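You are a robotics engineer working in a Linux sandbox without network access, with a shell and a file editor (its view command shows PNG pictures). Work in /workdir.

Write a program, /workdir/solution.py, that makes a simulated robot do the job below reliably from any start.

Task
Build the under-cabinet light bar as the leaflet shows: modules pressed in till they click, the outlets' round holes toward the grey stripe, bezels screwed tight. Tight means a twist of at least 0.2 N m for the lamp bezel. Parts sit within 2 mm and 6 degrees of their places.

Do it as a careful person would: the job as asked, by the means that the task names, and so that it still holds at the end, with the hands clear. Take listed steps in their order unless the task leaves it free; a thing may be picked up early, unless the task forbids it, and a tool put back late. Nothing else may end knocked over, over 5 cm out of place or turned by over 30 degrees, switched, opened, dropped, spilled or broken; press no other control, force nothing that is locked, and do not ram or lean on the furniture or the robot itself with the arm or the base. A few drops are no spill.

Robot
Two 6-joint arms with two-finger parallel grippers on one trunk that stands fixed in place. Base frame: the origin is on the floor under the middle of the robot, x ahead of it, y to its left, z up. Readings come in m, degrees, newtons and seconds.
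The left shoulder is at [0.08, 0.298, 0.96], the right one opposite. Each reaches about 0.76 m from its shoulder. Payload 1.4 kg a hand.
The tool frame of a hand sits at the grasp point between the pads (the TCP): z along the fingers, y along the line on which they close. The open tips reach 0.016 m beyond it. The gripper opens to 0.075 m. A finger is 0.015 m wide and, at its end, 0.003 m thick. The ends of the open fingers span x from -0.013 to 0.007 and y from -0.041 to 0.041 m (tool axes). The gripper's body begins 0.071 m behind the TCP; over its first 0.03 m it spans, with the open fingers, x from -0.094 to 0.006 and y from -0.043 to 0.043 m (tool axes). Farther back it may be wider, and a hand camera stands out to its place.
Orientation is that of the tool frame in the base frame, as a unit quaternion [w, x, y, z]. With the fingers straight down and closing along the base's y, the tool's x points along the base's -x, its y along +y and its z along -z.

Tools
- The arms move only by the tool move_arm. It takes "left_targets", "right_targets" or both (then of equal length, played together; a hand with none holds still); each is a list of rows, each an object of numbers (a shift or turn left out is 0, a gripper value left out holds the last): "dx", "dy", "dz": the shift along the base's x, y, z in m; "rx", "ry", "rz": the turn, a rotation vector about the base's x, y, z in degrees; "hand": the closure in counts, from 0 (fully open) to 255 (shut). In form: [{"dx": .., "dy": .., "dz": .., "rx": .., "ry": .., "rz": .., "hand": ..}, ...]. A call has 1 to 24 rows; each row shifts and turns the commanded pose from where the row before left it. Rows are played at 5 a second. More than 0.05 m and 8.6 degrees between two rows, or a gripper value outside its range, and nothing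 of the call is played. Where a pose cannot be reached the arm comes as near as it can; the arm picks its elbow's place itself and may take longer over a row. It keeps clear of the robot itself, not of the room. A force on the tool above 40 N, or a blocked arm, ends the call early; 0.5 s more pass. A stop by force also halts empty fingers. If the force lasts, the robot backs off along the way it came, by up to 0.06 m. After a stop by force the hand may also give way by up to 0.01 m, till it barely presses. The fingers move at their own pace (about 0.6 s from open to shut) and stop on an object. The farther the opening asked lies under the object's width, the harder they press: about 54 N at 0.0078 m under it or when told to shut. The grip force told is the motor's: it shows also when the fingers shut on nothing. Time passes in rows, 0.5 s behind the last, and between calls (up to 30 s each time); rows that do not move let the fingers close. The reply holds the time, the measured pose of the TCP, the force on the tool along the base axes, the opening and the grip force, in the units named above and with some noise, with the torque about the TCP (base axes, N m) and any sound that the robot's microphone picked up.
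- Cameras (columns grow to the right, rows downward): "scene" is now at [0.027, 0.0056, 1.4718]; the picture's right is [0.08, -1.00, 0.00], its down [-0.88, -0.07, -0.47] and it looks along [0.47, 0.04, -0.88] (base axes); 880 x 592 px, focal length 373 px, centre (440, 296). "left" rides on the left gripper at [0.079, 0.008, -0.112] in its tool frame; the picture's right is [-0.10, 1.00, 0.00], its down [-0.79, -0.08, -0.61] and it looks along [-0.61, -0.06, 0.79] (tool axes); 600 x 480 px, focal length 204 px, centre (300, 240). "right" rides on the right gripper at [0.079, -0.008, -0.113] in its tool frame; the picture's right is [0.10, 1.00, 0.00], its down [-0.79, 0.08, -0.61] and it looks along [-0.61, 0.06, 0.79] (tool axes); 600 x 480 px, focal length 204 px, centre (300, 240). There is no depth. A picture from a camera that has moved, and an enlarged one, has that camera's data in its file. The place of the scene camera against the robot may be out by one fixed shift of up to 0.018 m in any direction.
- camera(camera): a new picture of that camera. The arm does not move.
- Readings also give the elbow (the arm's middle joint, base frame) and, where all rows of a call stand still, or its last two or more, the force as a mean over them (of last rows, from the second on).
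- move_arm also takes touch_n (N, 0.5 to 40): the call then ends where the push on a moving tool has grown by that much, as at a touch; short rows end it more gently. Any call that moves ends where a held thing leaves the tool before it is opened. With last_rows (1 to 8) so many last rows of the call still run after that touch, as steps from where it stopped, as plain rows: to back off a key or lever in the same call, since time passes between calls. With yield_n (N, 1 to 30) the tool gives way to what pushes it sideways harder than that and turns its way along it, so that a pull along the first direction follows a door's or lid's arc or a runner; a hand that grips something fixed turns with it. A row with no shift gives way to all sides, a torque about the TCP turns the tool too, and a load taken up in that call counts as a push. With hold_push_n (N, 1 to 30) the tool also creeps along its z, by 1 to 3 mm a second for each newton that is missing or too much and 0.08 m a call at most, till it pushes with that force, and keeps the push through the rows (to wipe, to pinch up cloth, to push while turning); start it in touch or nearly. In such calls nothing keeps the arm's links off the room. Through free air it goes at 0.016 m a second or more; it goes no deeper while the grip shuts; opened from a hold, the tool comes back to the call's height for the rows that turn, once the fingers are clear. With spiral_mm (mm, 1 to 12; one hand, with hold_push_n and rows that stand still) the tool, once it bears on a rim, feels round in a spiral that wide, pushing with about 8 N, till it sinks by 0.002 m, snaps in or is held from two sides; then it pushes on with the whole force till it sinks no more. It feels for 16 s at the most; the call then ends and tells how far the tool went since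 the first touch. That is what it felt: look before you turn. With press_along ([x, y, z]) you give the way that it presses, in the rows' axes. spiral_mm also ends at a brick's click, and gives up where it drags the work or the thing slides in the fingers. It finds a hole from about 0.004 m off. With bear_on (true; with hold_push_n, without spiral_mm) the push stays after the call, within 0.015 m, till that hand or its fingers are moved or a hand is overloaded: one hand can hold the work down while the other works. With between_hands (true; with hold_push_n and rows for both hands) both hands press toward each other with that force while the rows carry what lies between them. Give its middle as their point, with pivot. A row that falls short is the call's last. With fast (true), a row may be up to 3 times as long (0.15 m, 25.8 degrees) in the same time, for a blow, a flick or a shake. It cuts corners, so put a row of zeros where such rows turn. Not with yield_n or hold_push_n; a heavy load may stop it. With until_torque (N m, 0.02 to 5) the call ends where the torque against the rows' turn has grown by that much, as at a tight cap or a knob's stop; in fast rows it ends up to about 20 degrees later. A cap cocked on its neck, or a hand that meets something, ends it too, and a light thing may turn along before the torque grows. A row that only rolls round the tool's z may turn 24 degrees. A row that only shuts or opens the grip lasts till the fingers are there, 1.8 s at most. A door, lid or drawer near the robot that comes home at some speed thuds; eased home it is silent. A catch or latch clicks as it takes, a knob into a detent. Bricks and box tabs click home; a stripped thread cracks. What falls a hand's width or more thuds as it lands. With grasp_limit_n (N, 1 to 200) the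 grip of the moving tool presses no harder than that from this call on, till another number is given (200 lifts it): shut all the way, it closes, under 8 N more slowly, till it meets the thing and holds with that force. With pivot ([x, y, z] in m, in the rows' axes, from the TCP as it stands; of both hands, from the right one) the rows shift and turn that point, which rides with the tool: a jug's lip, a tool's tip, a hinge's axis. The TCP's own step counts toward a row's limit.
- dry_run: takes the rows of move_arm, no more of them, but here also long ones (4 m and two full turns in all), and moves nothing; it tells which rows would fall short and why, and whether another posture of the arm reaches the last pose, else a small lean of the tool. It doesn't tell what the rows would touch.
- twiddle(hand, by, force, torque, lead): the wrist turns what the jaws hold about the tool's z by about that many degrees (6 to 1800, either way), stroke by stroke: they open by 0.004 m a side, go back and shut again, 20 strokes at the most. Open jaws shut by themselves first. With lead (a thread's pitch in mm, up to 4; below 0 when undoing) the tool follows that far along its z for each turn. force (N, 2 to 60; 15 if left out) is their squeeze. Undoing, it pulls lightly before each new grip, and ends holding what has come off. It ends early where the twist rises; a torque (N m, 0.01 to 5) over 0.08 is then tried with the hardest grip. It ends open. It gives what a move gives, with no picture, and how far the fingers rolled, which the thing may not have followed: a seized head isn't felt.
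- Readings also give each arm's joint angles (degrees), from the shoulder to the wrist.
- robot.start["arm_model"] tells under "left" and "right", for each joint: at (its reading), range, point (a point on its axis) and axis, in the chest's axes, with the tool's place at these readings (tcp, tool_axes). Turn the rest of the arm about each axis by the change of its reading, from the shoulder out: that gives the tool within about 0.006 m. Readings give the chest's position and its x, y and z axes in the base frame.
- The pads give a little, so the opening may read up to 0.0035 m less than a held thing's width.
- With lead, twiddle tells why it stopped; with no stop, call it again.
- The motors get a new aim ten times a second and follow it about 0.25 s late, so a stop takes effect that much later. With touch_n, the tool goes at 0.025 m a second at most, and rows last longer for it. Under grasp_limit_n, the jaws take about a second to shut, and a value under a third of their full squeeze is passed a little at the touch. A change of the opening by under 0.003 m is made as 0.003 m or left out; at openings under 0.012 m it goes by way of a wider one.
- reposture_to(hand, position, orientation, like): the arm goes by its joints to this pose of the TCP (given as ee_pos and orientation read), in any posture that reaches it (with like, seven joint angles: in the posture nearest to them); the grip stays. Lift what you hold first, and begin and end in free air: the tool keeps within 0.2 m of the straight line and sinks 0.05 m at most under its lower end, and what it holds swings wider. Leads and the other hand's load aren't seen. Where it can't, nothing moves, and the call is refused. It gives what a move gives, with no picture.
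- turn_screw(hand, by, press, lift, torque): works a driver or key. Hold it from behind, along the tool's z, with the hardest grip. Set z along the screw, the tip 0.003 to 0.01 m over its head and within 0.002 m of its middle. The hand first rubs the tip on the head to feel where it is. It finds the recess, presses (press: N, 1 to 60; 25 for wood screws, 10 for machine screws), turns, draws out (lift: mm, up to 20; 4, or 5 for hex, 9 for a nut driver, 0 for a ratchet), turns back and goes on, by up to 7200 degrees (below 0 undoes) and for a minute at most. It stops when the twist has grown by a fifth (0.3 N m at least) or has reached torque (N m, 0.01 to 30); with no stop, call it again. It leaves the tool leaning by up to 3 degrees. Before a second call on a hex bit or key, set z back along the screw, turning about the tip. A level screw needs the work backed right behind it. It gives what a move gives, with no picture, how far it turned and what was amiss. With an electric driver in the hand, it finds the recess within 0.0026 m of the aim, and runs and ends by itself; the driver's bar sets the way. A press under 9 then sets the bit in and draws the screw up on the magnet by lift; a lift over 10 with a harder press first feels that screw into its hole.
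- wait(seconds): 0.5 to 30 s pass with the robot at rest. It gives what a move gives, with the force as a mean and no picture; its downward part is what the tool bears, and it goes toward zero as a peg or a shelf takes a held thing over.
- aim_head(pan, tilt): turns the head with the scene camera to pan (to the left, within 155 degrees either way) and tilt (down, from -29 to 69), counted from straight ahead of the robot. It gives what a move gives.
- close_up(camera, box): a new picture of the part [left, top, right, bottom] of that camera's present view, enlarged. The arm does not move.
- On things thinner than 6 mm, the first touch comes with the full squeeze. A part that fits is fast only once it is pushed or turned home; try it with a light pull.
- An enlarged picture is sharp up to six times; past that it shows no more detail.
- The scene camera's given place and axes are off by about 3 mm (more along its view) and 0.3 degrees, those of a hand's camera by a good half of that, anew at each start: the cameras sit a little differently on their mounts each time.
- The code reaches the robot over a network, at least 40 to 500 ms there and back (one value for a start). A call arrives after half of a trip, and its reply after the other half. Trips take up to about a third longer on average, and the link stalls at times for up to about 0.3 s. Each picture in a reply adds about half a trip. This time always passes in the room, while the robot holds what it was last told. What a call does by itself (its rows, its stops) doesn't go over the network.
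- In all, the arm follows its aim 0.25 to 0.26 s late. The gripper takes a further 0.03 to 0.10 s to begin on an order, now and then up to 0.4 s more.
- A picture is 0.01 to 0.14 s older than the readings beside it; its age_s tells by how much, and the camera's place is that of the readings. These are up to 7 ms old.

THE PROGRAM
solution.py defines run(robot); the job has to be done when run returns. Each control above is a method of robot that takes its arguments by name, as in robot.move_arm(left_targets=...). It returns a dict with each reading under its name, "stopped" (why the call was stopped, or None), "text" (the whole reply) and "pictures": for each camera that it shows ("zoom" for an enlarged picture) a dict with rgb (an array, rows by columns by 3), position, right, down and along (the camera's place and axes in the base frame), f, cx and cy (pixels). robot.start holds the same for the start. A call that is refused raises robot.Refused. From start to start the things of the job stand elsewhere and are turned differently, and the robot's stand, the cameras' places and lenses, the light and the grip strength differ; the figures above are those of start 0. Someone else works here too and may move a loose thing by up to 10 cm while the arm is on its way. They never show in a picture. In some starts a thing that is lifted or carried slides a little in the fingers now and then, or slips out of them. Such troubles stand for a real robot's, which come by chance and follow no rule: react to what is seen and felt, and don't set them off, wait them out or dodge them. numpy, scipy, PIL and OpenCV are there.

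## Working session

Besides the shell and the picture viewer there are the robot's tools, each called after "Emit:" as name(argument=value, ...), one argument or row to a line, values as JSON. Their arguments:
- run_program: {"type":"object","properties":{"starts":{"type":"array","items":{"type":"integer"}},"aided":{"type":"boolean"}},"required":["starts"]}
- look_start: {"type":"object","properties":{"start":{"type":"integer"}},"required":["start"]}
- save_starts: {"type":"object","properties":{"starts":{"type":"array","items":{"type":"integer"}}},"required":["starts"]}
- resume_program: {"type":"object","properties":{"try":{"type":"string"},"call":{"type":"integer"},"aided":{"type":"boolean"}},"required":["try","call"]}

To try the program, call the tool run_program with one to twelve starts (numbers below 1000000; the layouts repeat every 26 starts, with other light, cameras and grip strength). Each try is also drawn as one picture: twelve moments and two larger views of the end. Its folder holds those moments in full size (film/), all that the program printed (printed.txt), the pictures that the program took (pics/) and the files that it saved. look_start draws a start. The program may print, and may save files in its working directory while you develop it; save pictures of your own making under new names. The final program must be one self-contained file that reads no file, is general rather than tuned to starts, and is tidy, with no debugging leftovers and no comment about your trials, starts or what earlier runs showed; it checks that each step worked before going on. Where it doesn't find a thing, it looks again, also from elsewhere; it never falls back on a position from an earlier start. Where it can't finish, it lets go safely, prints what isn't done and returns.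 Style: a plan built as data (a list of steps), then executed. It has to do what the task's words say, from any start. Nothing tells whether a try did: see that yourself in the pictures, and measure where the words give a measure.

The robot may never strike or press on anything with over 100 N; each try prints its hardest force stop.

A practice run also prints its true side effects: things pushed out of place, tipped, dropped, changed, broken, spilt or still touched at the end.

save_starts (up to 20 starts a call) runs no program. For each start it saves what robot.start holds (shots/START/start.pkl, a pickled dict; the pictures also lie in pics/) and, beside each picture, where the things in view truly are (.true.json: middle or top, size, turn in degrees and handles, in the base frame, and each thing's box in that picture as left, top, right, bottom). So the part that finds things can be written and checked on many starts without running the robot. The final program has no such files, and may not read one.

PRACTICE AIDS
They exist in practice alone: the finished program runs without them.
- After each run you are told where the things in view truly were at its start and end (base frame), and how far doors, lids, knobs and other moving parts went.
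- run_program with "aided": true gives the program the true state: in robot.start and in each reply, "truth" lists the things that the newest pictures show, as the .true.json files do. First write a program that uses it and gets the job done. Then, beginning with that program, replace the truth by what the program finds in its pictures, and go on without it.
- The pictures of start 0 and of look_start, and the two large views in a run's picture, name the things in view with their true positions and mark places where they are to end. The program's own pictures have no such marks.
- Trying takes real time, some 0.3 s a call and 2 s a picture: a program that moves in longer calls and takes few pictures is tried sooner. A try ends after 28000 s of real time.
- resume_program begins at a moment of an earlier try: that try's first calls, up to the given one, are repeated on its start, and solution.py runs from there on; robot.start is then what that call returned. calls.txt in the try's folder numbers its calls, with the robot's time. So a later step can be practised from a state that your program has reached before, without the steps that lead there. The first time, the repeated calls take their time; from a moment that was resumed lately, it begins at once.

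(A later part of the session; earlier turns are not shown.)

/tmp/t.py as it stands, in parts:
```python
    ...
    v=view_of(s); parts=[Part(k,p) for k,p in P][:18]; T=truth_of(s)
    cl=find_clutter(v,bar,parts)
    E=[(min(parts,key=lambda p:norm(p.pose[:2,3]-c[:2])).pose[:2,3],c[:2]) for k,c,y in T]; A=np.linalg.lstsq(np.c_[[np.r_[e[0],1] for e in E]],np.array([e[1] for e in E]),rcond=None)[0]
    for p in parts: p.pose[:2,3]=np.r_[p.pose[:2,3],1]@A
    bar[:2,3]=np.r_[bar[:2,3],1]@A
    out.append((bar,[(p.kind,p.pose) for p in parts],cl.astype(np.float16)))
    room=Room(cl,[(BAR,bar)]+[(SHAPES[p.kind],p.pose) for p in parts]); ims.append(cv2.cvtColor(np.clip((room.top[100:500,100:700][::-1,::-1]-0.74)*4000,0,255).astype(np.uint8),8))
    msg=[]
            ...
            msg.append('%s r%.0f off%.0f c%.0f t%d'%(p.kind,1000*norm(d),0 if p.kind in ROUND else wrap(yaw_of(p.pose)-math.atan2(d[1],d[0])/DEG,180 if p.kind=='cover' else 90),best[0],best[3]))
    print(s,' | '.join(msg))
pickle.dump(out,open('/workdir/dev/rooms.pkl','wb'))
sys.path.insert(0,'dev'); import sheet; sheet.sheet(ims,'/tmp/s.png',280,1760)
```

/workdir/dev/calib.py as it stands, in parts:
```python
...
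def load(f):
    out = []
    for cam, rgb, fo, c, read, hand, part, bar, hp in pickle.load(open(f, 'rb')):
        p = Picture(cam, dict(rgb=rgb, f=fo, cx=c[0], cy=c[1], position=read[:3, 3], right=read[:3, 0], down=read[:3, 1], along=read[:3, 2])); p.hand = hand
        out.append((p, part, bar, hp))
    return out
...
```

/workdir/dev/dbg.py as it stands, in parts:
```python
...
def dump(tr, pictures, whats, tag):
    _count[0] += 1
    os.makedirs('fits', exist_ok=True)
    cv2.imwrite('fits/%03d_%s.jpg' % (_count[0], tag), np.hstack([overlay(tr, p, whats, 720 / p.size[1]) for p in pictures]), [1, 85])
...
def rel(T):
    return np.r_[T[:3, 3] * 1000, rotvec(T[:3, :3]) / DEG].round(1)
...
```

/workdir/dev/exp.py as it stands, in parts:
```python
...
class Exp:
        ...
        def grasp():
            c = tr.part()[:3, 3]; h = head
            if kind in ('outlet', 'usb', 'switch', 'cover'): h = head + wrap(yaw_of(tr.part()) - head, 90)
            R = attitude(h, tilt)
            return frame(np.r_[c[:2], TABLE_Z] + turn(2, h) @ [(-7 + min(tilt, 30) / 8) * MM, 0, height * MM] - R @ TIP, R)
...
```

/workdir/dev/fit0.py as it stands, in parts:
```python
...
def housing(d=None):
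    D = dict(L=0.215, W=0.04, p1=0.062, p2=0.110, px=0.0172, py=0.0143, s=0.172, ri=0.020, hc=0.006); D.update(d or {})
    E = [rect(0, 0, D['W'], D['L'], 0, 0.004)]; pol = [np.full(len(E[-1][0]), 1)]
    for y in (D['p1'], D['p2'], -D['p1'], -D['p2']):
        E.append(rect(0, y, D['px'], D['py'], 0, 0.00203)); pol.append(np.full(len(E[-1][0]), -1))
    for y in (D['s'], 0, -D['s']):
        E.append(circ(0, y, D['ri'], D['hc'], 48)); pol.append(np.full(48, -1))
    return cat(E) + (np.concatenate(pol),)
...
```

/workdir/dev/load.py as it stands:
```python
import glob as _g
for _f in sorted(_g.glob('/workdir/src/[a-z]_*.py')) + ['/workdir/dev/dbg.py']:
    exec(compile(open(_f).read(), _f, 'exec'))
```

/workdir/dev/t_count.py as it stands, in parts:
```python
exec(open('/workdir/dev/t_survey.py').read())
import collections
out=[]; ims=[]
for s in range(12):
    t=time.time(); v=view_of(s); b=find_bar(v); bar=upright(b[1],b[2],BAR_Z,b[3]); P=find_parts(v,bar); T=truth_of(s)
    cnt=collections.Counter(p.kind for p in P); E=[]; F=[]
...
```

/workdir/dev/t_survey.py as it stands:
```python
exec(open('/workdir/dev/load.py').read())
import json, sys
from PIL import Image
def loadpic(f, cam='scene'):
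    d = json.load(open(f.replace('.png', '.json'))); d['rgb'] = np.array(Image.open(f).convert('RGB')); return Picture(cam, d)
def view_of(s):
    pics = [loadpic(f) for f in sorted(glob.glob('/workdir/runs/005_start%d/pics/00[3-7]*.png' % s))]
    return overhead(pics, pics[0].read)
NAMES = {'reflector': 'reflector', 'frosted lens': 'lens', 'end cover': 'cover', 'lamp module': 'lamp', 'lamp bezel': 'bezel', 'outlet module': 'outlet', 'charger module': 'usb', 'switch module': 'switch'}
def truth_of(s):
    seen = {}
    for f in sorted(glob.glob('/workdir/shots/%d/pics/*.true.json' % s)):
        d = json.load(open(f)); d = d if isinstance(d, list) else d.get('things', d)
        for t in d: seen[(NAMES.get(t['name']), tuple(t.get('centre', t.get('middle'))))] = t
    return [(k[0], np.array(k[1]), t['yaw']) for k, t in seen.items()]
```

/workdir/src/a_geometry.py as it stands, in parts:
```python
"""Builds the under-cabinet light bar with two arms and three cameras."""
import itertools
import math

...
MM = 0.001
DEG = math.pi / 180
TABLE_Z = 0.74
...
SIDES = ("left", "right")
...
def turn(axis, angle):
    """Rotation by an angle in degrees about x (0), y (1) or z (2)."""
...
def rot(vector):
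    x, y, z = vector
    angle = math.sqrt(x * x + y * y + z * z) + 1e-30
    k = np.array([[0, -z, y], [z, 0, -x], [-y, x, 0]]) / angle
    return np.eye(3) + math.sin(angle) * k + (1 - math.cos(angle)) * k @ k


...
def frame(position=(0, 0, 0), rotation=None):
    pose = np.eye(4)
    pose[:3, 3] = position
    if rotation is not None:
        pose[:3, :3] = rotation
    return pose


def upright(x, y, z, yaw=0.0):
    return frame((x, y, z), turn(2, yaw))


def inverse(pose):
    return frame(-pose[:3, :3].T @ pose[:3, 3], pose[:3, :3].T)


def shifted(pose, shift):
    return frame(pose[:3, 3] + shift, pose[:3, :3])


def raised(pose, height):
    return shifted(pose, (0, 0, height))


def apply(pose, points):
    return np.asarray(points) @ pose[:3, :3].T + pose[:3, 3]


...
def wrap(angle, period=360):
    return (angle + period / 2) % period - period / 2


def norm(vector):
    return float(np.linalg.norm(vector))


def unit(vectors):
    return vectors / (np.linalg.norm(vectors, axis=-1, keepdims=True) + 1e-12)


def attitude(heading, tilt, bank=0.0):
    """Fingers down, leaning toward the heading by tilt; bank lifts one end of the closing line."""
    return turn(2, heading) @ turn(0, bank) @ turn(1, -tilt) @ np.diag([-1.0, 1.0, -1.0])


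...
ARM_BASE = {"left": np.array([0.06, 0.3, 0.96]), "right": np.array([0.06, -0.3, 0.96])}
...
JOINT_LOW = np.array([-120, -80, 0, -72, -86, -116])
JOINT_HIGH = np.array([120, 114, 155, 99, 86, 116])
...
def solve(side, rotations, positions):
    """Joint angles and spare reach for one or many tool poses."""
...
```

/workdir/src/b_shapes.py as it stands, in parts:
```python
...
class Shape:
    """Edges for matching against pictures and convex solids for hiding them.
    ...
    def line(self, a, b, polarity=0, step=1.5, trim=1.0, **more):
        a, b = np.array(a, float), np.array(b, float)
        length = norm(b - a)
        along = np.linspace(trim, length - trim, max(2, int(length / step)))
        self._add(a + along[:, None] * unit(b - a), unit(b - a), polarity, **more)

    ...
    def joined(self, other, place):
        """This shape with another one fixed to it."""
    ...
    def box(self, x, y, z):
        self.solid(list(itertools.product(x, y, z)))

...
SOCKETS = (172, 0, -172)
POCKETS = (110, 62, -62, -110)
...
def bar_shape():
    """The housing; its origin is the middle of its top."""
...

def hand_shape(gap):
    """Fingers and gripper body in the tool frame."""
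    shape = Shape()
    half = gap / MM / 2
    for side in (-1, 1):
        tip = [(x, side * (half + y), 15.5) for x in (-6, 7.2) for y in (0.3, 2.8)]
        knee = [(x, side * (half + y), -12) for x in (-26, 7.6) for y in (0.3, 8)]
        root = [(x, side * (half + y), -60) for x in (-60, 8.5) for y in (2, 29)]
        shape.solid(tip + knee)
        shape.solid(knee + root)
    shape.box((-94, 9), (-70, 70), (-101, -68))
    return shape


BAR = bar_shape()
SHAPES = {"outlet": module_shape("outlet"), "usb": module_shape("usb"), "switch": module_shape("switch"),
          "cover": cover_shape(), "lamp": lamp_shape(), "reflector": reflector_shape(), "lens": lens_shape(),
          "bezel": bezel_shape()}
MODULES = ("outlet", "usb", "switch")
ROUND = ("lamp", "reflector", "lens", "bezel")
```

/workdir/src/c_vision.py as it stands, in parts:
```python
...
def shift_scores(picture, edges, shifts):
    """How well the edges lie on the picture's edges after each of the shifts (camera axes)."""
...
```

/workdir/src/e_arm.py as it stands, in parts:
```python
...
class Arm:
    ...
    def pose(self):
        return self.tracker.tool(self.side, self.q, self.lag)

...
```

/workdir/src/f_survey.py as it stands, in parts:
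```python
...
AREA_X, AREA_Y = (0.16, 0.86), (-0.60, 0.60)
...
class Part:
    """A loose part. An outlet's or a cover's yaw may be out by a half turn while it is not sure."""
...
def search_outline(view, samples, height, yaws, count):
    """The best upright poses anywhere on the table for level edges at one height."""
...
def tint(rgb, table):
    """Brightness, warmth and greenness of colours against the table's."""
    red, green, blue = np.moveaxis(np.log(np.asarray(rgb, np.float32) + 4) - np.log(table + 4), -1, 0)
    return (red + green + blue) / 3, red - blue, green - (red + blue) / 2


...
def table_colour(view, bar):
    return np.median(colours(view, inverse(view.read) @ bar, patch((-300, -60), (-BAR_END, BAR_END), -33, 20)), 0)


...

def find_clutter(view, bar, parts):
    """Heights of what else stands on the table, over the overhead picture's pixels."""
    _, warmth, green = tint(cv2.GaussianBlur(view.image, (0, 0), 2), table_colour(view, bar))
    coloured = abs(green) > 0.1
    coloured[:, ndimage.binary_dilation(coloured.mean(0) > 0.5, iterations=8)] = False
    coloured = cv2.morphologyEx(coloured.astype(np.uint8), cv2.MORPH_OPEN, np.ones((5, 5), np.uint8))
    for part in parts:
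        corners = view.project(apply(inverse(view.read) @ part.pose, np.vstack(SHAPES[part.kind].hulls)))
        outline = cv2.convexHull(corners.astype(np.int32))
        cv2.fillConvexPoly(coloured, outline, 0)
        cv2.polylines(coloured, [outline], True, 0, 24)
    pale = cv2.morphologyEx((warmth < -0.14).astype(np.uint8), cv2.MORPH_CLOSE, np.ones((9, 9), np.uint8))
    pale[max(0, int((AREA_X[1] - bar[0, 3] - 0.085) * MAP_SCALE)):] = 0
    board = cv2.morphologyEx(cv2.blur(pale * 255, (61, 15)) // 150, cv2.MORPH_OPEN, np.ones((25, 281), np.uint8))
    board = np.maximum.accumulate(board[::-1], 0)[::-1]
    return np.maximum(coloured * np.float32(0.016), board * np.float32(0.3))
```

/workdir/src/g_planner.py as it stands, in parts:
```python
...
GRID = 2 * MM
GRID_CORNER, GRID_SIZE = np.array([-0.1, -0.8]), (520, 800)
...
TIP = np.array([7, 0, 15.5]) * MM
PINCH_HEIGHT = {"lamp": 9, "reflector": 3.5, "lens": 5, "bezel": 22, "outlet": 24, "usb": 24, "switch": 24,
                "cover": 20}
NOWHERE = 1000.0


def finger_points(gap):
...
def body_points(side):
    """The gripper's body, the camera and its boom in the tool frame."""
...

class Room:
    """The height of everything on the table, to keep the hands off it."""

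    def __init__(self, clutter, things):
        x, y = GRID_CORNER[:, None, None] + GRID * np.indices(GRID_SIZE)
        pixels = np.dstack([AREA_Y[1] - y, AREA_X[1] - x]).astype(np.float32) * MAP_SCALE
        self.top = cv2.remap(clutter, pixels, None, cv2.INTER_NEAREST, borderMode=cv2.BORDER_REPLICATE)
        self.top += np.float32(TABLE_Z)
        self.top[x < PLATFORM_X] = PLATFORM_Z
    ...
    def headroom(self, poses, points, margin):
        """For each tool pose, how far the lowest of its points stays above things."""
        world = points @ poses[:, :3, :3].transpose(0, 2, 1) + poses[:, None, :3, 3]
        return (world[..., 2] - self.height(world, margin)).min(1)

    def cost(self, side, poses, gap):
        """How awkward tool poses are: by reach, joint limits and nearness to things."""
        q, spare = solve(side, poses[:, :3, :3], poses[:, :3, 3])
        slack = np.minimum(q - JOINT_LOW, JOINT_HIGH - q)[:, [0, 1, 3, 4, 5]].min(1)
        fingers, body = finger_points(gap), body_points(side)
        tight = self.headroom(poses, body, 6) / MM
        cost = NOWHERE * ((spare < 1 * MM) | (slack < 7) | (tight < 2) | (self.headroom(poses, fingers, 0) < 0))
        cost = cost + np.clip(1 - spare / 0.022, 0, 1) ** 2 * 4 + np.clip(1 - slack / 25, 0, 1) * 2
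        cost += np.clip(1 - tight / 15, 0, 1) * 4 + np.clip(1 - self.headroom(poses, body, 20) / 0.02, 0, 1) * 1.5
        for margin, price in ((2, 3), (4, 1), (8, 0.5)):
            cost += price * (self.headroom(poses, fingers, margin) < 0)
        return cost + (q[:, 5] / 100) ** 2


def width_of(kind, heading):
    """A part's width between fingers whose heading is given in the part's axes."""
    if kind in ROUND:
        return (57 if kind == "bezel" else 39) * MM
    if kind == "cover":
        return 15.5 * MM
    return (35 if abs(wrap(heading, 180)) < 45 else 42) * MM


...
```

View /tmp/s.png

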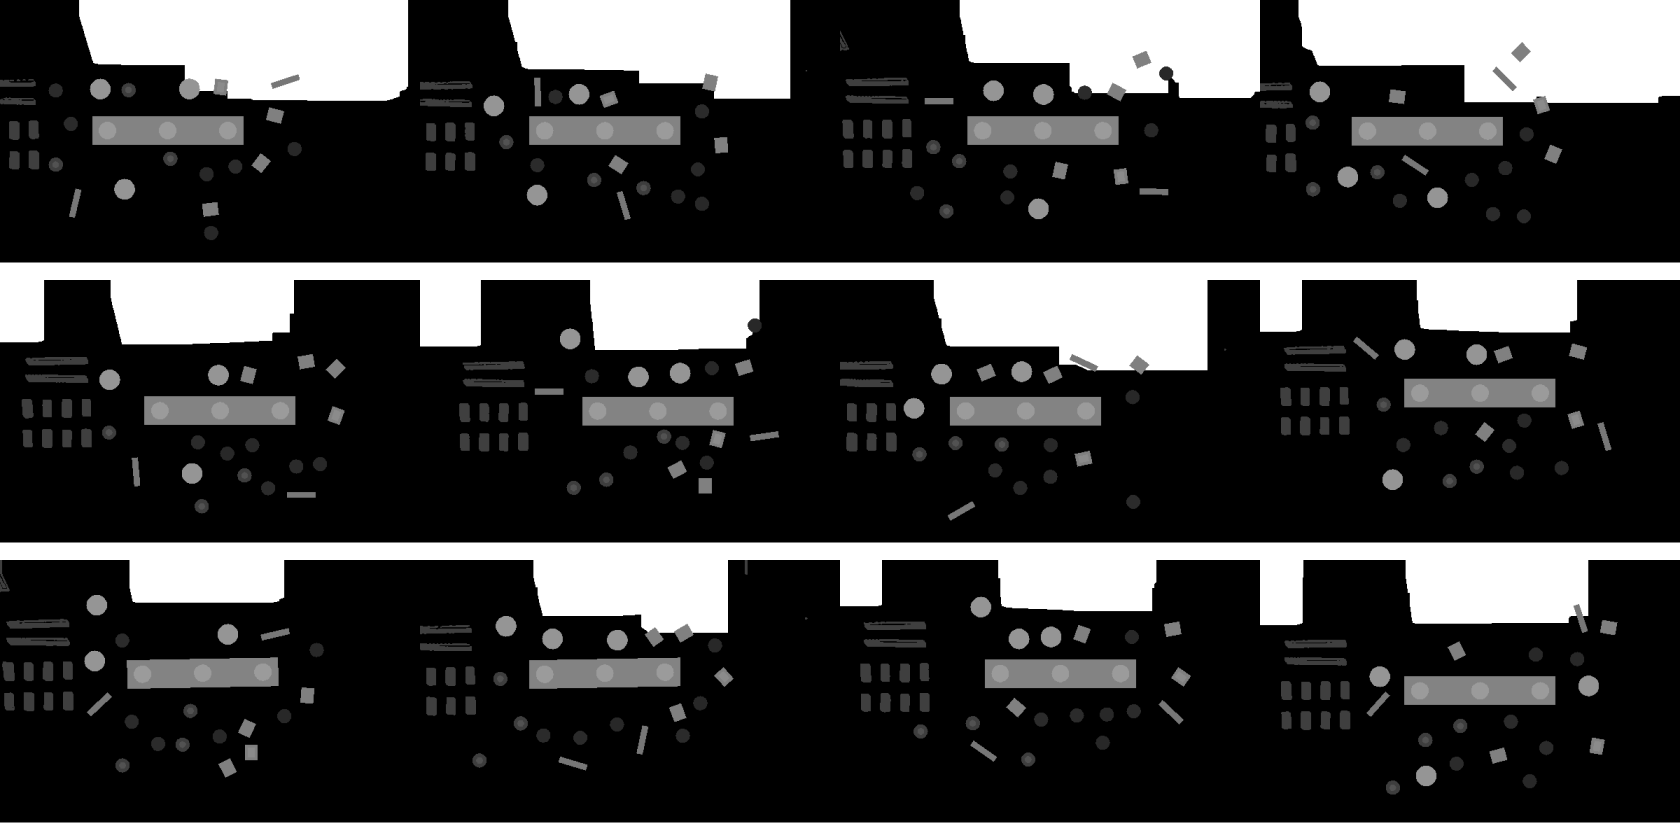

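```bash
cd /workdir; python - <<'EOF'
s=open('src/f_survey.py').read()
a=s.index('    pale = cv2.morph')
s=s[:a]+'''    return coloured * np.float32(0.016)


def find_leaflet(view, bar):
    """The pose of the leaflet's foot: the nearest long straight edge behind the housing."""
    lines = [line for line in search_outline(view, LEAFLET.samples, TABLE_Z, np.arange(-6, 6.1, 0.5), 60)
             if line[1] > bar[0, 3] + 0.1]
    _, x, y, yaw = min((line for line in lines if line[0] > 0.75 * lines[0][0]), key=lambda line: line[1],
                       default=(0, AREA_X[1], 0, 0))
    return upright(x, y, TABLE_Z, yaw)
'''
s=s.replace('''def find_clutter(view, bar, parts):
    """Heights of what else stands on the table, over the overhead picture's pixels."""
    _, warmth, green = tint(cv2.GaussianBlur(view.image, (0, 0), 2), table_colour(view, bar))
    coloured = abs(green) > 0.1''','''def find_clutter(view, bar, parts):
    """Heights of the coloured things that lie on the table, over the overhead picture's pixels."""
    coloured = abs(tint(cv2.GaussianBlur(view.image, (0, 0), 2), table_colour(view, bar))[2]) > 0.1''')
open('src/f_survey.py','w').write(s)
s=open('src/b_shapes.py').read()
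s=s.replace('''def hand_shape(gap):''','''def leaflet_shape():
    """A board that leans back from its foot."""
    shape = Shape()
    shape.line((0, -207, 0), (0, 207, 0))
    for x in range(0, 150, 10):
        shape.box((x - 3, 200), (-220, 220), (0, 2 * x + 25))
    return shape


def hand_shape(gap):''').replace('BAR = bar_shape()\n','BAR, LEAFLET = bar_shape(), leaflet_shape()\n')
open('src/b_shapes.py','w').write(s)
s=open('/tmp/t.py').read()
s=s.replace("cl=find_clutter(v,bar,parts)","cl=find_clutter(v,bar,parts); leaf=find_leaflet(v,bar)").replace("[(BAR,bar)]","[(BAR,bar),(LEAFLET,leaf)]").replace("cl.astype(np.float16))","cl.astype(np.float16),leaf)").replace("    bar[:2,3]=","    leaf[:2,3]=np.r_[leaf[:2,3],1]@A; bar[:2,3]=").replace("print(s,' |","print(s,rel(leaf)[[0,1,5]],' |")
open('/tmp/t.py','w').write(s)
EOF
python /tmp/t.py
```

```text
0 [715.9 129.2   0. ] cover r612 off-80 c1004 t42
1 [708.1 107.6  -1. ] 
2 [710.6  20.9   0. ] cover r550 off88 c1004 t40
3 [720.5 222.8   1. ] usb r707 off32 c1004 t48
4 [710.6  51.4   2.5] 
5 [ 701.1 -102.1    2. ] lens r711 off0 c1004 t48
6 [713.   94.2   0.5] 
7 [756.6 -62.3  -2. ] cover r644 off50 c1004 t40
8 [768.1  16.7   0.5] bezel r710 off0 c5 t58 | cover r637 off-87 c1004 t40
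9 [742.5 139.5   3.5] 
10 [ 752.8 -154.5   -2.5] outlet r660 off-38 c1004 t40
11 [715.9 -41.5   1. ] 
```

View /tmp/s.png

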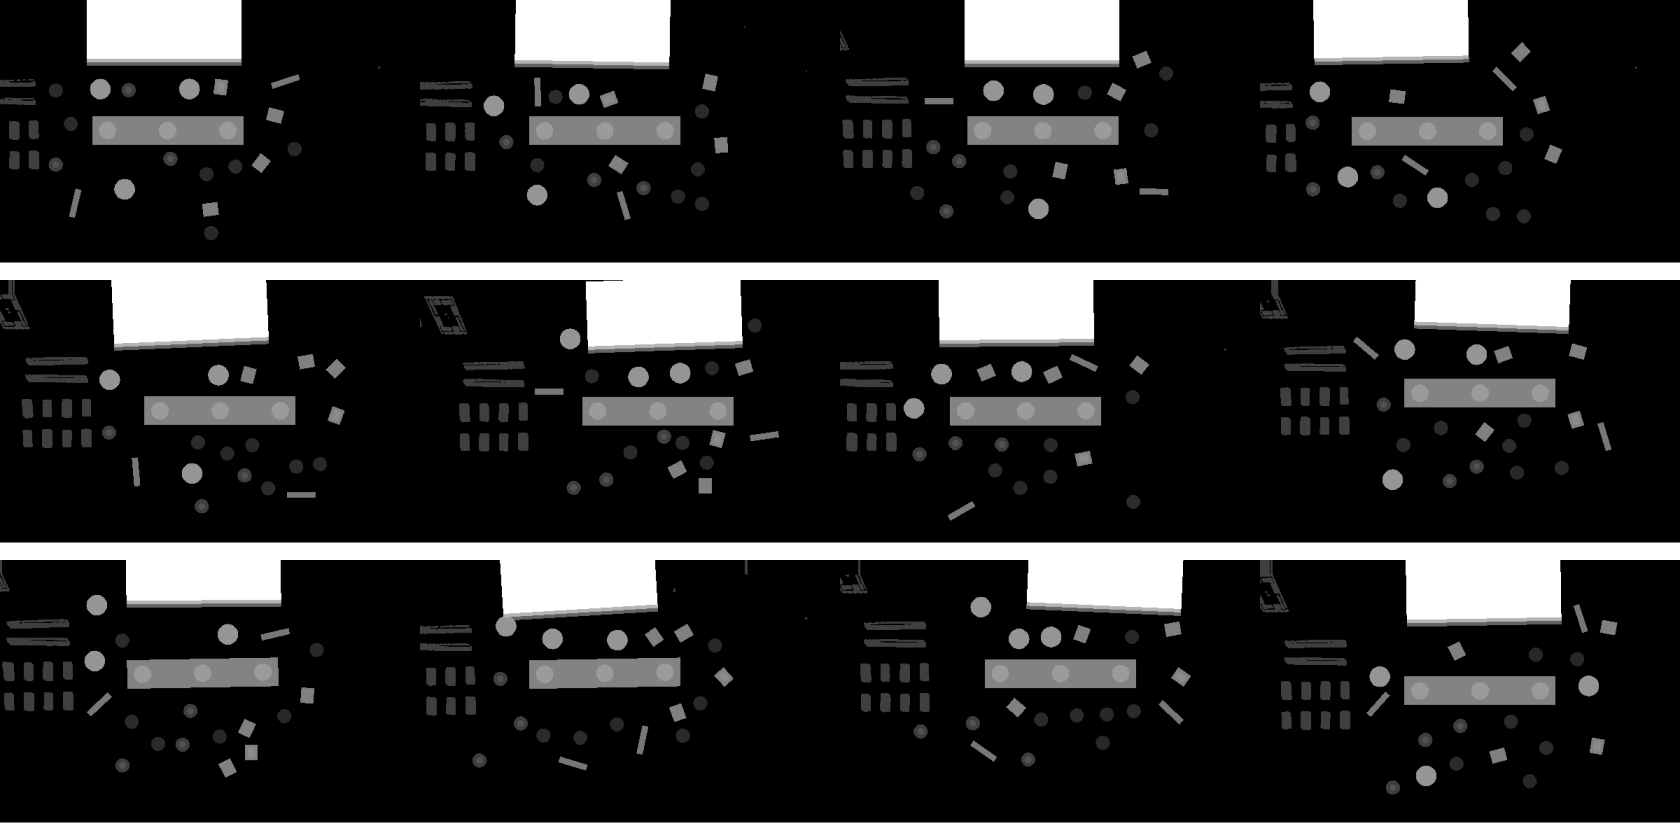

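```bash
cd /workdir; grep -h -o "heard.*" runs/*/out.txt runs/*/printed.txt | sort | uniq -c | head; grep -h -i -o "stop[a-z]*[: ].\{0,150\}" runs/01[6-9]*/out.txt runs/01[0-9]*/printed.txt runs/02*/out.txt | cut -c1-140 | sed 's/[0-9]\+/N/g' | sort | uniq -c | sort -rn | head -12; python - <<'EOF'
s=open('src/b_shapes.py').read()
s=s.replace('''    shape.line((0, -207, 0), (0, 207, 0))
''','''    shape.line((0, -207, 0), (0, 207, 0))
    for y in (-207, 207):
        shape.line((0, y, 0), (38, y, 60), step=1)
''')
open('src/b_shapes.py','w').write(s)
s=open('src/f_survey.py').read()
a=s.index('def find_leaflet')
s=s[:a]+'''def find_leaflet(view, bar):
    """The pose of the leaflet's foot: the nearest long straight edge behind the housing."""
    level = LEAFLET.samples[:, 2] == 0
    lines = [line for line in search_outline(view, LEAFLET.samples[level], TABLE_Z, np.arange(-6, 6.1, 0.5), 60)
             if line[1] > bar[0, 3] + 0.1]
    _, x, y, yaw = min((line for line in lines if line[0] > 0.75 * lines[0][0]), key=lambda line: line[1],
                       default=(0, AREA_X[1], 0, 0))
    foot, sides = upright(x, y, TABLE_Z, yaw), LEAFLET.samples[~level]
    seen = inverse(view.read) @ foot
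    edges = np.c_[apply(seen, sides[:, :3]), sides[:, 3:6] @ seen[:3, :3].T, sides[:, [9, 11]]]
    steps = np.arange(-200, 200)[:, None] * MM
    return shifted(foot, steps[shift_scores(view, edges, steps * seen[:3, 1]).argmax()] * foot[:3, 1])
'''
open('src/f_survey.py','w').write(s)

s=open('src/g_planner.py').read()
s=s[:s.index('def width_of')]
s=s.replace('''NOWHERE = 1000.0
''','''OPENING = {"lamp": 54, "reflector": 54, "lens": 54, "bezel": 72, "outlet": 56, "usb": 56, "switch": 56, "cover": 36}
SYMMETRY = {"lamp": 36, "reflector": 36, "lens": 36, "bezel": 36, "outlet": 1, "usb": 2, "switch": 2, "cover": 1}
TILTS = np.arange(-12, 61, 3.0)
LEAN = 7.0
NOWHERE, DETOUR = 1000.0, 7.0

Step = collections.namedtuple("Step", "name kind seat fit")
Grasp = collections.namedtuple("Grasp", "cost side heading tilt bank")
''')
s=s.replace('''        q, spare = solve(side, poses[:, :3, :3], poses[:, :3, 3])
        slack = np.minimum(q - JOINT_LOW, JOINT_HIGH - q)[:, [0, 1, 3, 4, 5]].min(1)
        fingers, body = finger_points(gap), body_points(side)
        tight = self.headroom(poses, body, 6) / MM
        cost = NOWHERE * ((spare < 1 * MM) | (slack < 7) | (tight < 2) | (self.headroom(poses, fingers, 0) < 0))
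        cost = cost + np.clip(1 - spare / 0.022, 0, 1) ** 2 * 4 + np.clip(1 - slack / 25, 0, 1) * 2
        cost += np.clip(1 - tight / 15, 0, 1) * 4 + np.clip(1 - self.headroom(poses, body, 20) / 0.02, 0, 1) * 1.5
        for margin, price in ((2, 3), (4, 1), (8, 0.5)):
            cost += price * (self.headroom(poses, fingers, margin) < 0)
        return cost + (q[:, 5] / 100) ** 2
''','''        cost = reach_cost(side, poses)
        within = cost < NOWHERE
        poses, fingers, body = poses[within], finger_points(gap), body_points(side)
        tight = self.headroom(poses, body, 6) / MM
        near = NOWHERE * ((tight < 2) | (self.headroom(poses, fingers, 0) < 1 * MM))
        near += np.clip(1 - tight / 15, 0, 1) * 4 + np.clip(1 - self.headroom(poses, body, 20) / 0.02, 0, 1) * 1.5
        for margin, price in ((2, 3), (4, 1), (8, 0.5)):
            near += price * (self.headroom(poses, fingers, margin) < 0)
        cost[within] += near
        return cost

    def open_spots(self, bar, count):
        """Places before the housing with the most bare table round them."""
        room = ndimage.distance_transform_edt(self.top < TABLE_Z + 1 * MM) * GRID
        x, y = GRID_CORNER[:, None, None] + GRID * np.indices(GRID_SIZE)
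        worth = np.minimum(room, 0.075) - 0.08 * np.hypot(x - 0.39, y)
        worth[(x < 0.27) | (x > bar[0, 3]) | (abs(y - bar[1, 3]) > 0.26) | (room < 0.036)] = -1
        spots = []
        while len(spots) < count and worth.max() > -1:
            best = np.unravel_index(worth.argmax(), worth.shape)
            spots.append((x[best], y[best], room[best]))
            worth[np.hypot(x - x[best], y - y[best]) < 0.035] = -1
        return spots
''')
s=s.replace('''class Room:''','''def reach_cost(side, poses):
    q, spare = solve(side, poses[:, :3, :3], poses[:, :3, 3])
    slack = np.minimum(q - JOINT_LOW, JOINT_HIGH - q)[:, [0, 1, 3, 4, 5]].min(1)
    return (NOWHERE * ((spare < 1 * MM) | (slack < 7)) + np.clip(1 - spare / 0.022, 0, 1) ** 2 * 4
            + np.clip(1 - slack / 25, 0, 1) * 2 + (q[:, 5] / 100) ** 2)


class Room:''')
s+='''def outward(side, pose):
    """The level direction from an arm's base to a place."""
    return unit((pose[:3, 3] - ARM_BASE[side]) * (1, 1, 0))


def tipped(pivot, toward, angle):
    """The motion that tips things about a point so that their side in that direction goes down."""
    rotation = rot(np.cross((0, 0, 1), toward) * angle * DEG)
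    return frame(pivot - rotation @ pivot, rotation)


def width_of(kind, heading):
    """A part's width between fingers whose heading is given in the part's axes."""
    if kind in ROUND:
        return (56 if kind == "bezel" else 38.5) * MM
    if kind == "cover":
        return 15.5 * MM
    return (35 if abs(wrap(heading, 180)) < 45 else 42) * MM


def skew_of(kind, heading):
    """By how much the fingers are turned against a part's faces."""
    return 0 * heading if kind in ROUND else wrap(heading, 180 if kind == "cover" else 90)


def grasp_pose(kind, heading, tilt, bank=0.0):
    """The tool's pose in a part's axes."""
    rotation = attitude(heading, tilt, bank)
    short = 7 * np.clip(1 - tilt / 45, 0.1, 1)
    height = PINCH_HEIGHT[kind] + (0.3 * max(0, tilt - 35) if kind == "bezel" else 0)
    return frame(turn(2, heading) @ (-short * MM, 0, height * MM) - rotation @ TIP, rotation)


def opening_for(kind, heading, bank):
    return OPEN if kind not in ROUND and (skew_of(kind, heading) or bank) else OPENING[kind] * MM


@functools.lru_cache(None)
def square_grasps(kind):
    """Headings, tilts and tool poses of the grasps that leave a part as it stands."""
    step = 10 if kind in ROUND else 180 if kind == "cover" else 90
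    angles = np.array(list(itertools.product(np.arange(0.0, 360, step), TILTS)))
    return angles, np.array([grasp_pose(kind, *pair) for pair in angles])


@functools.lru_cache(None)
def skewed_grasps(kind):
    """Grasps that reach farther but twist or tilt the part, with what that costs."""
    steepest = {"cover": 35, "reflector": 10, "lens": 10}.get(kind, 15)
    angles = np.array([(heading, tilt, bank) for heading in np.arange(0, 360, 7.5) for tilt in TILTS[TILTS > 15]
                       for bank in np.linspace(-steepest, steepest, 11) if abs(skew_of(kind, heading)) < 55])
    poses = np.array([grasp_pose(kind, *three) for three in angles])
    fingers = finger_points(OPENING[kind] * MM if kind in ROUND else OPEN)
    fingers = np.vstack([fingers, (fingers[:-2] + fingers[2:])[fingers[:-2, 1] * fingers[2:, 1] > 0] / 2])
    up = np.array([turn(2, heading) @ turn(0, bank)[:, 2] for heading, _, bank in angles])
    points = fingers @ poses[:, :3, :3].transpose(0, 2, 1) + poses[:, None, :3, 3]
    depth = np.max([SHAPES[kind].depth(points + back * MM * up[:, None]).max(1) for back in (0, 8, 16, 24)], 0)
    twist, tilt = (35, 14) if kind == "cover" else (22, 7)
    price = 1 + (skew_of(kind, angles[:, 0]) / twist) ** 2 + (angles[:, 2] / tilt) ** 2
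    free = depth < -3 * MM
    return angles[free], poses[free], (price + np.clip(depth / MM + 6, 0, None))[free]


def mount_costs(room, side, step, bar, poses):
    """How awkward it is to fit a step's part with the tool at these poses in the part's axes."""
    seat = raised(bar @ step.seat, 11 * MM if step.kind == "cover" else 0)
    width = 42 * MM if step.kind in MODULES else width_of(step.kind, 0)
    cost = room.cost(side, seat @ poses, width + (0 if step.kind in MODULES else 6 * MM))
    if step.kind == "lamp" or step.kind in MODULES:
        cost = np.maximum(cost, reach_cost(side, tipped(seat[:3, 3], outward(side, seat), LEAN) @ seat @ poses))
    tilt = np.arccos(-poses[:, 2, 2].clip(-1, 1)) / DEG
    return cost + ((tilt - 12) / 18) ** 2 + NOWHERE * (tilt > 46)


def direct_costs(room, step, bar):
    """For each arm and square grasp, the cost of fitting the part in the best of its equal turns."""
    _, poses = square_grasps(step.kind)
    folds = SYMMETRY[step.kind]
    return {side: np.tile(mount_costs(room, side, step, bar, poses).reshape(folds, -1).min(0), folds)
            for side in SIDES}


def choose_grasp(room, kind, pose, onward):
    """The best grasp of a part; onward gives what fitting it would cost from each square grasp."""
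    angles, poses = square_grasps(kind)
    found, easiest = [], NOWHERE
    for side in SIDES:
        cost = room.cost(side, pose @ poses, OPENING[kind] * MM)
        easiest = min(easiest, cost.min())
        cost = cost + np.minimum(onward[side], DETOUR + (angles[:, 1] / 30) ** 2)
        found.append(Grasp(cost.min(), side, *angles[cost.argmin()], 0.0))
    if easiest > 4:
        angles, poses, price = skewed_grasps(kind)
        for side in SIDES:
            cost = room.cost(side, pose @ poses, OPENING[kind] * MM if kind in ROUND else OPEN)
            cost += price + DETOUR + (angles[:, 1] / 30) ** 2
            found.append(Grasp(cost.min(), side, *angles[cost.argmin()]))
    return min(found)


def choose_spot(room, bar, side, kind, held, onward):
    """Where and how turned to set a held part down, so that it can be taken up and fitted."""
    _, poses = square_grasps(kind)
    usable = {arm: onward[arm] < NOWHERE for arm in SIDES}
    yaws = np.arange(0, 360, 10)
    best = (3 * NOWHERE, None)
    for x, y, free in room.open_spots(bar, 14):
        places = np.array([upright(x, y, TABLE_Z, yaw) for yaw in yaws])
        cost = room.cost(side, places @ inverse(held), OPENING[kind] * MM) * 1.0
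        cost += np.clip((0.065 if kind == "cover" else 0.05) - free, 0, 1) * 150
        corners = np.vstack(SHAPES[kind].hulls)
        cost += 2 * NOWHERE * (room.headroom(places, corners, 6) < -1 * MM)
        again = None
        for k in np.argsort(cost):
            if cost[k] >= best[0]:
                break
            if again is None or kind not in ROUND:
                again = min((room.cost(arm, places[k] @ poses[usable[arm]], OPENING[kind] * MM)
                             + onward[arm][usable[arm]]).min(initial=40) for arm in SIDES)
            if cost[k] + again < best[0]:
                best = (cost[k] + again, places[k])
    return best
'''
open('src/g_planner.py','w').write(s)
s=open('src/a_geometry.py').read()
s=s.replace('import itertools\n','import collections\nimport functools\nimport itertools\n')
open('src/a_geometry.py','w').write(s)
s=open('/tmp/t.py').read()
s=s[:s.index('    msg=[]')]+"    print(s,rel(leaf)[[0,1,5]])\n"+s[s.index("pickle.dump(out,open('/workdir/dev/rooms"):]
open('dev/t_rooms.py','w').write(s)
EOF
python dev/t_rooms.py
cat > dev/t_plan.py <<'EOF'
exec(open('/workdir/dev/load.py').read())
import sys
def seat(y, z, yaw=0): return upright(0, y * MM, z * MM, yaw)
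PLAN = [Step('c', 'cover', seat(222.75, -30), ''), Step('c', 'cover', seat(-222.75, -30, 180), '')] + [Step('m', k, seat(y, -21.2, 180), '') for k, y in zip(('outlet', 'outlet', 'usb', 'switch'), POCKETS)] + [Step('r', k, seat(y, z), '') for k, z in zip(ROUND, (0, 16.5, 23, 0)) for y in SOCKETS]
rooms = pickle.load(open('/workdir/dev/rooms.pkl', 'rb')); rng = np.random.default_rng(int(sys.argv[1]))
for s, (bar, P, cl, leaf) in enumerate(rooms):
    t = time.time(); cl = cl.astype(np.float32); parts = [Part(k, p) for k, p in P]; built = BAR; msg = []
    if int(sys.argv[1]):
        for p in parts: p.pose = p.pose @ upright(0, 0, 0, rng.uniform(0, 360))
    for step in PLAN:
        def room(but): return Room(cl, [(built, bar), (LEAFLET, leaf)] + [(SHAPES[o.kind], o.pose) for o in parts if o is not but])
        for hop in range(4):
            opts = []
            for p in parts:
                if p.kind == step.kind:
                    r = room(p); on = direct_costs(r, step, bar); g = choose_grasp(r, p.kind, p.pose, on); opts.append((g.cost - 6 * p.pose[1, 3], id(p), p, g, r, on))
            _, _, p, g, r, on = min(opts)
            if g.cost >= NOWHERE: msg.append('%s:FAIL r%.0f' % (p.kind, 1000 * min(norm(p.pose[:2, 3] - ARM_BASE[a][:2]) for a in SIDES))); break
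            sk = skew_of(p.kind, g.heading); gp = grasp_pose(p.kind, g.heading - sk, g.tilt)
            mc = mount_costs(r, g.side, step, bar, np.array([upright(0, 0, 0, a) @ gp for a in np.arange(SYMMETRY[p.kind]) * 360 / SYMMETRY[p.kind]])).min()
            tag = '%s%s%d' % (p.kind[:3], g.side[0].upper(), g.tilt) + ('[s%d b%d]' % (sk, g.bank) if sk or g.bank else '') + ('(%.0f)' % g.cost if g.cost > 11 else '')
            if mc < DETOUR + (g.tilt / 30) ** 2 + 0.01 and not (sk or g.bank): msg.append(tag + ('m%.0f' % mc if mc > 4 else '')); break
            c, place = choose_spot(r, bar, g.side, p.kind, inverse(gp), on); msg.append(tag + '>' + ('%.0f' % c if c > 6 else ''))
            if place is None: break
            p.pose = place
        parts.remove(p); built = built.joined(SHAPES[step.kind], step.seat)
    print(s, '%.0fs' % (time.time() - t), *msg)
EOF
python dev/t_plan.py 0
```

```text
      2 heard: snap
      1 heard: snap stops so far: 1, the hardest at 80 N
    116 stops so far: N, the hardest at N N
      2 stops so far: N stopped in row N (left hand): the arm was blocked; the commanded pose is now the measured one
      1 stops so far: N, the hardest at N N stopped in row N (left hand): the force on the tool passed its limit at N N (the readings are from aft
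      1 stops so far: N
0 [715.9 134.3   0. ]
1 [708.  103.5  -1. ]
2 [710.6  22.    0. ]
3 [720.5 222.8   1. ]
4 [710.6  52.4   2.5]
5 [ 701.3 -108.2    2. ]
6 [713.   90.2   0.5]
7 [756.3 -69.4  -2. ]
8 [768.1  19.7   0.5]
9 [747.8  41.5   3.5]
10 [756.5 -65.8  -2.5]
11 [715.9 -42.5   1. ]
0 5s covL0>40 covL0>40 covL0>40 covL0>40 covR30[s22 b14]>40 covR0>40 covR0>40 covR0>40 outR0> outL12 outR15> outL18 usbL24 swiR45m5 lamL12 lamL27 lamR24 refL12 refL30 refR15 lenL12 lenL12 lenR15 bezL12 bezL27 bezL39
1 4s covL27>40 covR0>40 covL0>40 covL0>40 covR0>40 covR0>40 covR0>40 covR0>40 outL15 outR33> outL15 usbR33 swiL39 lamL12 lamL21 lamR18 refL12 refL24 refR15 lenL12 lenL24 lenR12 bezL18 bezL15 bezL36
2 4s covL18[s-15 b-7]>40 covL18>40 covL18>40 covL18>40 covR-3>40 covR0>40 covR0>40 covR0>40 outL18 outR33> outL21 usbR45 swiR18 lamL15 lamL27 lamR45 refL12 refL18 refR36 lenL12 lenR24 lenR36 bezL12 bezL33 bezL42
3 5s covL-3>40 covL-3>40 covL-3>40 covL-3>40 covR42>40 covL-3>40 covL-3>40 covL-3>40 outL24> outL12 outR0> outL18 usbR57[s-7 b-6](16)> usbL24 swiR30 lamL12 lamL18 lamL36 refL12 refL12 refR15 lenL12 lenL18 lenR15 bezL12 bezL27 bezR15
4 4s covL0>40 covL0>40 covL0>40 covL0>40 covR-3>40 covL-3>40 covL0>40 covL0>40 outR33> outL21 outR33> outL39 usbR33 swiR12 lamL15 lamR24 lamR15 refL12 refR18 refR12 lenL12 lenR18 lenR12 bezL21 bezR18 bezR36
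5 5s covL-9>40 covL0>40 covL0>40 covL0>40 covR-3>40 covR0>40 covR0>40 covR0>40 outR36 outR30> outR27 usbR15 swiR12 lamL18 lamR21 lamR12 refL12 refL33 refR12 lenL33 lenR30 lens:FAIL r711 bezR33 bezR39 bezL51> bezR12
6 3s covL-3>40 covL0>40 covL0>40 covL0>40 covR51(12)>40 covR0>40 covR0>40 covR0>40 outL30 outR39> outL24 usbR39 swiR24 lamL12 lamL21 lamR24 refL12 refL15 refR12 lenL12 lenL15 lenR12 bezL12 bezL24 bezL36
7 6s covL42[s-22 b-7]>40 covL0>40 covL0>40 covL0>40 covR0>40 covR0>40 covR0>40 covR0>40 outL30 outR39> outL36 usbR45> usbR30 swiR24 lamL24 lamR33 lamR21 refL18 refR27 refR15 lenL18 lenR27 lenR15 bezL18 bezL42 bezR51[s0 b6](19)> bezR15
8 3s covL0>40 covL0>40 covL0>40 covL0>40 covR36[s37 b14](12)>40 covR0>40 covR0>40 covR0>40 outL27 outL30 usbR36 swiR30 lamL21 lamL36 lamR24 refL15 refL33 refR18 lenL15 lenR33 lenR27 bezL21 bezR45 bezL57(11)> bezR18
9 4s covR15>40 covL3>40 covL0>40 covL0>40 covR0>40 covR0>40 covR0>40 covR0>40 outR45> outL24 outR42> outL24 usbR42 swiR36 lamL21 lamL30 lamL0> lamR30 refL15 refL24 refR21 lenL15 lenR39 lenR30 bezL36 bezL42 bezL45
10 6s covL-3>40 covL0>40 covL0>40 covL0>40 covR0>40 covR0>40 covR0>40 covR0>40 outL3> outL30 outR45[s15 b3](12)> outL36 usbR42> usbR30 swiR24 lamL24 lamR39 lamR21 refL18 refR27 refR15 lenL21 lenR27 lenR36 bezL45 bezL60(12)> bezR27 bezR51(15)> bezR15
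11 3s covL0>40 covL0>40 covL0>40 covL0>40 covR51(11)>40 covR0>40 covR0>40 covR0>40 outL21 outL45 usbR42 swiR12 lamL15 lamR24 lamR15 refL12 refR18 refR12 lenL12 lenR24 lenR21 bezL12 bezR18 bezR12
```

```bash
cd /workdir; sed -i 's/11 \* MM if step.kind == "cover"/13 * MM if step.kind == "cover"/' src/g_planner.py; cat > /tmp/t.py <<'EOF'
exec(open('/workdir/dev/load.py').read())
bar,P,cl,leaf=pickle.load(open('/workdir/dev/rooms.pkl','rb'))[5]
pose=max([p for k,p in P if k=='lens'],key=lambda p:p[0,3]); print(pose[:3,3]*1000, rel(bar))
r=Room(cl.astype(np.float32),[(BAR,bar),(LEAFLET,leaf)])
A,ps,price=skewed_grasps('lens'); print(len(A))
rc=reach_cost('right',pose@ps); ok=rc<1000; 
for a,p,c in zip(A[ok],ps[ok],rc[ok]):
    T=(pose@p)[None]; print(a,'%.1f'%c, 'body %.1f fingers %.1f spare %.1f'%(1000*r.headroom(T,body_points('right'),6)[0],1000*r.headroom(T,finger_points(0.054),0)[0], 1000*solve('right',T[:,:3,:3],T[:,:3,3])[1][0])) if a[1]<56 and abs(wrap(a[0]))<20 else 0
EOF
python /tmp/t.py | head -50
```

```text
[ 769.1 -357.8  740. ] [524.5 -80.7 773.    0.    0.    0. ]
7920
[  0.  54. -10.] 2.8 body -17.8 fingers -154.8 spare 3.7
[ 0. 54. -8.] 2.9 body -15.4 fingers -153.7 spare 3.3
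[ 0. 54. -6.] 3.0 body -13.2 fingers -124.4 spare 2.9
[ 0. 54. -4.] 3.2 body 7.6 fingers -123.3 spare 2.4
[ 0. 54. -2.] 3.3 body 7.8 fingers -122.1 spare 1.9
[ 0. 54.  0.] 3.5 body 8.0 fingers -121.0 spare 1.4
[  7.5  54.  -10. ] 2.4 body 2.2 fingers -134.8 spare 5.0
[ 7.5 54.  -8. ] 2.8 body 4.6 fingers -133.7 spare 3.7
[ 7.5 54.  -6. ] 3.2 body 6.8 fingers -132.7 spare 2.4
[ 15.  54. -10.] 2.9 body 7.1 fingers -134.8 spare 3.3
[15. 54. -8.] 3.6 body 7.3 fingers -133.7 spare 1.1
[345.  54.   4.] 3.5 body -4.4 fingers -133.7 spare 1.6
[345.  54.   6.] 3.1 body -3.2 fingers -132.7 spare 2.7
[345.  54.   8.] 2.7 body -2.1 fingers -131.6 spare 3.9
[345.  54.  10.] 2.4 body -1.1 fingers -130.5 spare 4.9
[352.5  54.   -2. ] 3.5 body -9.2 fingers -142.1 spare 1.3
[352.5  54.    0. ] 3.4 body -7.4 fingers -135.9 spare 1.7
[352.5  54.    2. ] 3.3 body -5.9 fingers -134.8 spare 2.0
[352.5  54.    4. ] 3.2 body -4.4 fingers -133.7 spare 2.3
[352.5  54.    6. ] 3.1 body -3.2 fingers -132.7 spare 2.6
[352.5  54.    8. ] 3.1 body -2.1 fingers -131.6 spare 2.8
[352.5  54.   10. ] 3.0 body 4.3 fingers -130.5 spare 2.9
```

```bash
cd /workdir; python - <<'EOF'
s=open('src/b_shapes.py').read()
s=s.replace('''    for x in range(0, 150, 10):
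        shape.box((x - 3, 200), (-220, 220), (0, 2 * x + 25))
''','''    for x in range(0, 160, 4):
        shape.box((x - 2, 200), (-209, 209), (0, 1.65 * x + 9))
''')
open('src/b_shapes.py','w').write(s)
s=open('src/g_planner.py').read()
s=s.replace('"cost side heading tilt bank")','"cost side opening heading tilt bank")')
a=s.index('def opening_for'); b=s.index('@functools.lru_cache(None)\ndef square')
s=s[:a]+s[b:]
a=s.index('    found, easiest = [], NOWHERE'); b=s.index('def choose_spot')
s=s[:a]+'''    openings = [(OPENING[kind] * MM, 0), ((OPENING[kind] - 7) * MM, 2.5)]
    found, easiest = [], NOWHERE
    for side, (opening, narrow) in itertools.product(SIDES, openings):
        cost = room.cost(side, pose @ poses, opening) + narrow
        easiest = min(easiest, cost.min())
        cost += np.minimum(onward[side], DETOUR + (angles[:, 1] / 30) ** 2)
        found.append(Grasp(cost.min(), side, opening, *angles[cost.argmin()], 0.0))
    if easiest > 4:
        angles, poses, price = skewed_grasps(kind)
        for side, (opening, narrow) in itertools.product(SIDES, openings if kind in ROUND else [(OPEN, 0)]):
            cost = room.cost(side, pose @ poses, opening) + narrow + price + DETOUR + (angles[:, 1] / 30) ** 2
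            found.append(Grasp(cost.min(), side, opening, *angles[cost.argmin()]))
    return min(found)


'''+s[b:]
open('src/g_planner.py','w').write(s)
EOF
python dev/t_plan.py 0; for k in 1 2; do python dev/t_plan.py $k | sed -E 's/ (lam|ref|len|bez)[LR].*//' ; done
```

```text
0 3s covL0> covL9 covR30[s22 b14]> covR9 outR0> outL12 outR15> outL18 usbL24 swiR45m5 lamL12 lamL27 lamR24 refL12 refL30 refR15 lenL12 lenL12 lenR15 bezL12 bezL27 bezL39
1 2s covL27 covR0> covR12 outL15 outR33> outL15 usbR33 swiL39 lamL12 lamL21 lamR18 refL12 refL24 refR15 lenL12 lenL24 lenR12 bezL18 bezL15 bezL36
2 2s covL18[s-15 b-7]> covL12 covR9 outL18 outR33> outL21 usbR45 swiR18 lamL15 lamL27 lamR45 refL12 refL18 refR36 lenL12 lenR24 lenR36 bezL12 bezL33 bezL42
3 3s covL6 covR42 outL24> outL12 outR0> outL18 usbR57[s-7 b-6](16)> usbL24 swiR30 lamL12 lamL18 lamL36 refL12 refL12 refR15 lenL12 lenL18 lenR15 bezL12 bezL27 bezR15
4 2s covL12 covR9 outR33> outL21 outR33> outL39 usbR33 swiR12 lamL15 lamR24 lamR15 refL12 refR18 refR12 lenL12 lenR18 lenR12 bezL21 bezR18 bezR36
5 4s covL21 covR6 outR36 outR30> outR27 usbR15 swiR12 lamL18 lamR21 lamR12 refL12 refL33 refR12 lenL33 lenR30 lenR54[s0 b8](23)> lenR12 bezR33 bezR39 bezL51> bezR12
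6 2s covL12 covR51(12)> covR6 outL30 outR39> outL24 usbR39 swiR24 lamL12 lamL21 lamR24 refL12 refL15 refR12 lenL12 lenL15 lenR12 bezL12 bezL24 bezL36
7 5s covL42[s-22 b-7]> covL15 covR0> covR12 outL30 outR39> outL36 usbR45> usbR30 swiR24 lamL24 lamR33 lamR21 refL18 refR27 refR15 lenL18 lenR27 lenR15 bezL18 bezL42 bezR51[s0 b6](19)> bezR15
8 2s covL12 covR36[s37 b14](12)> covR15 outL27 outL30 usbR36 swiR30 lamL21 lamL36 lamR24 refL15 refL33 refR18 lenL15 lenR33 lenR27 bezL21 bezR45 bezL57(11)> bezR18
9 2s covL12 covR18 outR45> outL24 outR42> outL24 usbR42 swiR36 lamL21 lamL30 lamL0> lamR30 refL15 refL24 refR21 lenL15 lenR39 lenR30 bezL36 bezL42 bezL45
10 4s covL15 covR0> covR12 outL3> outL30 outR45[s15 b3](12)> outL36 usbR42> usbR30 swiR24 lamL24 lamR39 lamR21 refL18 refR27 refR15 lenL21 lenR27 lenR36 bezL45 bezL60(12)> bezR27 bezR51(15)> bezR15
11 1s covL12 covR51(11)> covR12 outL21 outL45 usbR42 swiR12 lamL15 lamR24 lamR15 refL12 refR18 refR12 lenL12 lenR24 lenR21 bezL12 bezR18 bezR12
0 2s covL6 covR36 outL33 outR12> outL12 usbL24 swiR42m4
1 2s covL33 covR0> covR12 outL15 outR36> outL15 usbR33 swiR45
2 2s covL18[s15 b7]> covL12 covR0> covR9 outL18 outR27> outL21 usbR45 swiR18
3 3s covL12 covR42[s30 b0]> covR12 outL27> outL15 outR0> outL12 usbR57[s7 b-9](15)> usbL24 swiR30
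4 2s covL12 covR9 outR36> outL21 outR33> outL24 usbR30 swiR24
5 4s covL15> covL12 covR12 outR36 outR39 usbR15 swiR18
6 2s covL3 covR39[s22 b14](11)> covR6 outL27> outL15 outR42> outL15 usbR33 swiR24
7 5s covR0> covL15 covL39[s-30 b-14](12)> covR12 outR6> outL30 outR42> outL36 usbR45> usbR30 swiR24
8 2s covL12 covR42[s-15 b-7]> covR15 outL27 outL0> outL30 usbR36 swiR30
9 2s covL12 covR18 outR42> outL24 outR45(12)> outL24 usbR42 swiR36
10 3s covL15 covR-3> covR12 outL30 outR45[s15 b3](11)> outR45m4 usbR42 swiR24
11 1s covL12 covR51[s22 b7](13)> covR12 outL21 outL39 usbR45 swiR12
0 2s covL12 covR33 outL27 outR15> outL12 usbL24 swiR45m5
1 2s covL30 covR0> covR12 outL15 outR33> outL15 usbR33 swiR45
2 4s covL18[s7 b7]> covL12 covR0> covR9 outL18 outR30> outL21 usbR48[s22 b3](12)> usbR24 swiR18
3 3s covL0> covL9 covR42> covR9 outL24> outL12 outR0> outL18 usbR57(15)> usbL24 swiR30
4 1s covL12 covR9 outR45m4 outR45m5 usbR27 swiR12
5 4s covL21 covR0> covR9 outL27 outR39 usbR15 swiR12
6 2s covL3 covR48> covR6 outL39 outL42m4 usbR36 swiR24
7 5s covR-3> covL15 covL39[s-45 b-14](13)> covR12 outR6> outL30 outR45m5 usbR42 swiR24
8 2s covL0> covL12 covR39[s22 b7]> covR15 outL27 outR0> outL30 usbR36 swiR30
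9 2s covL12 covL0> covR18 outR42> outL24 outR45> outL24 usbR42 swiR36
10 4s covL0> covL15 covR12 outL3> outL30 outR45[s15 b3](11)> outL36 usbR42 swiR24
11 2s covL6 covR51[s30 b14](13)> covR12 outL33 outR45m5 usbR45 swiR24
```

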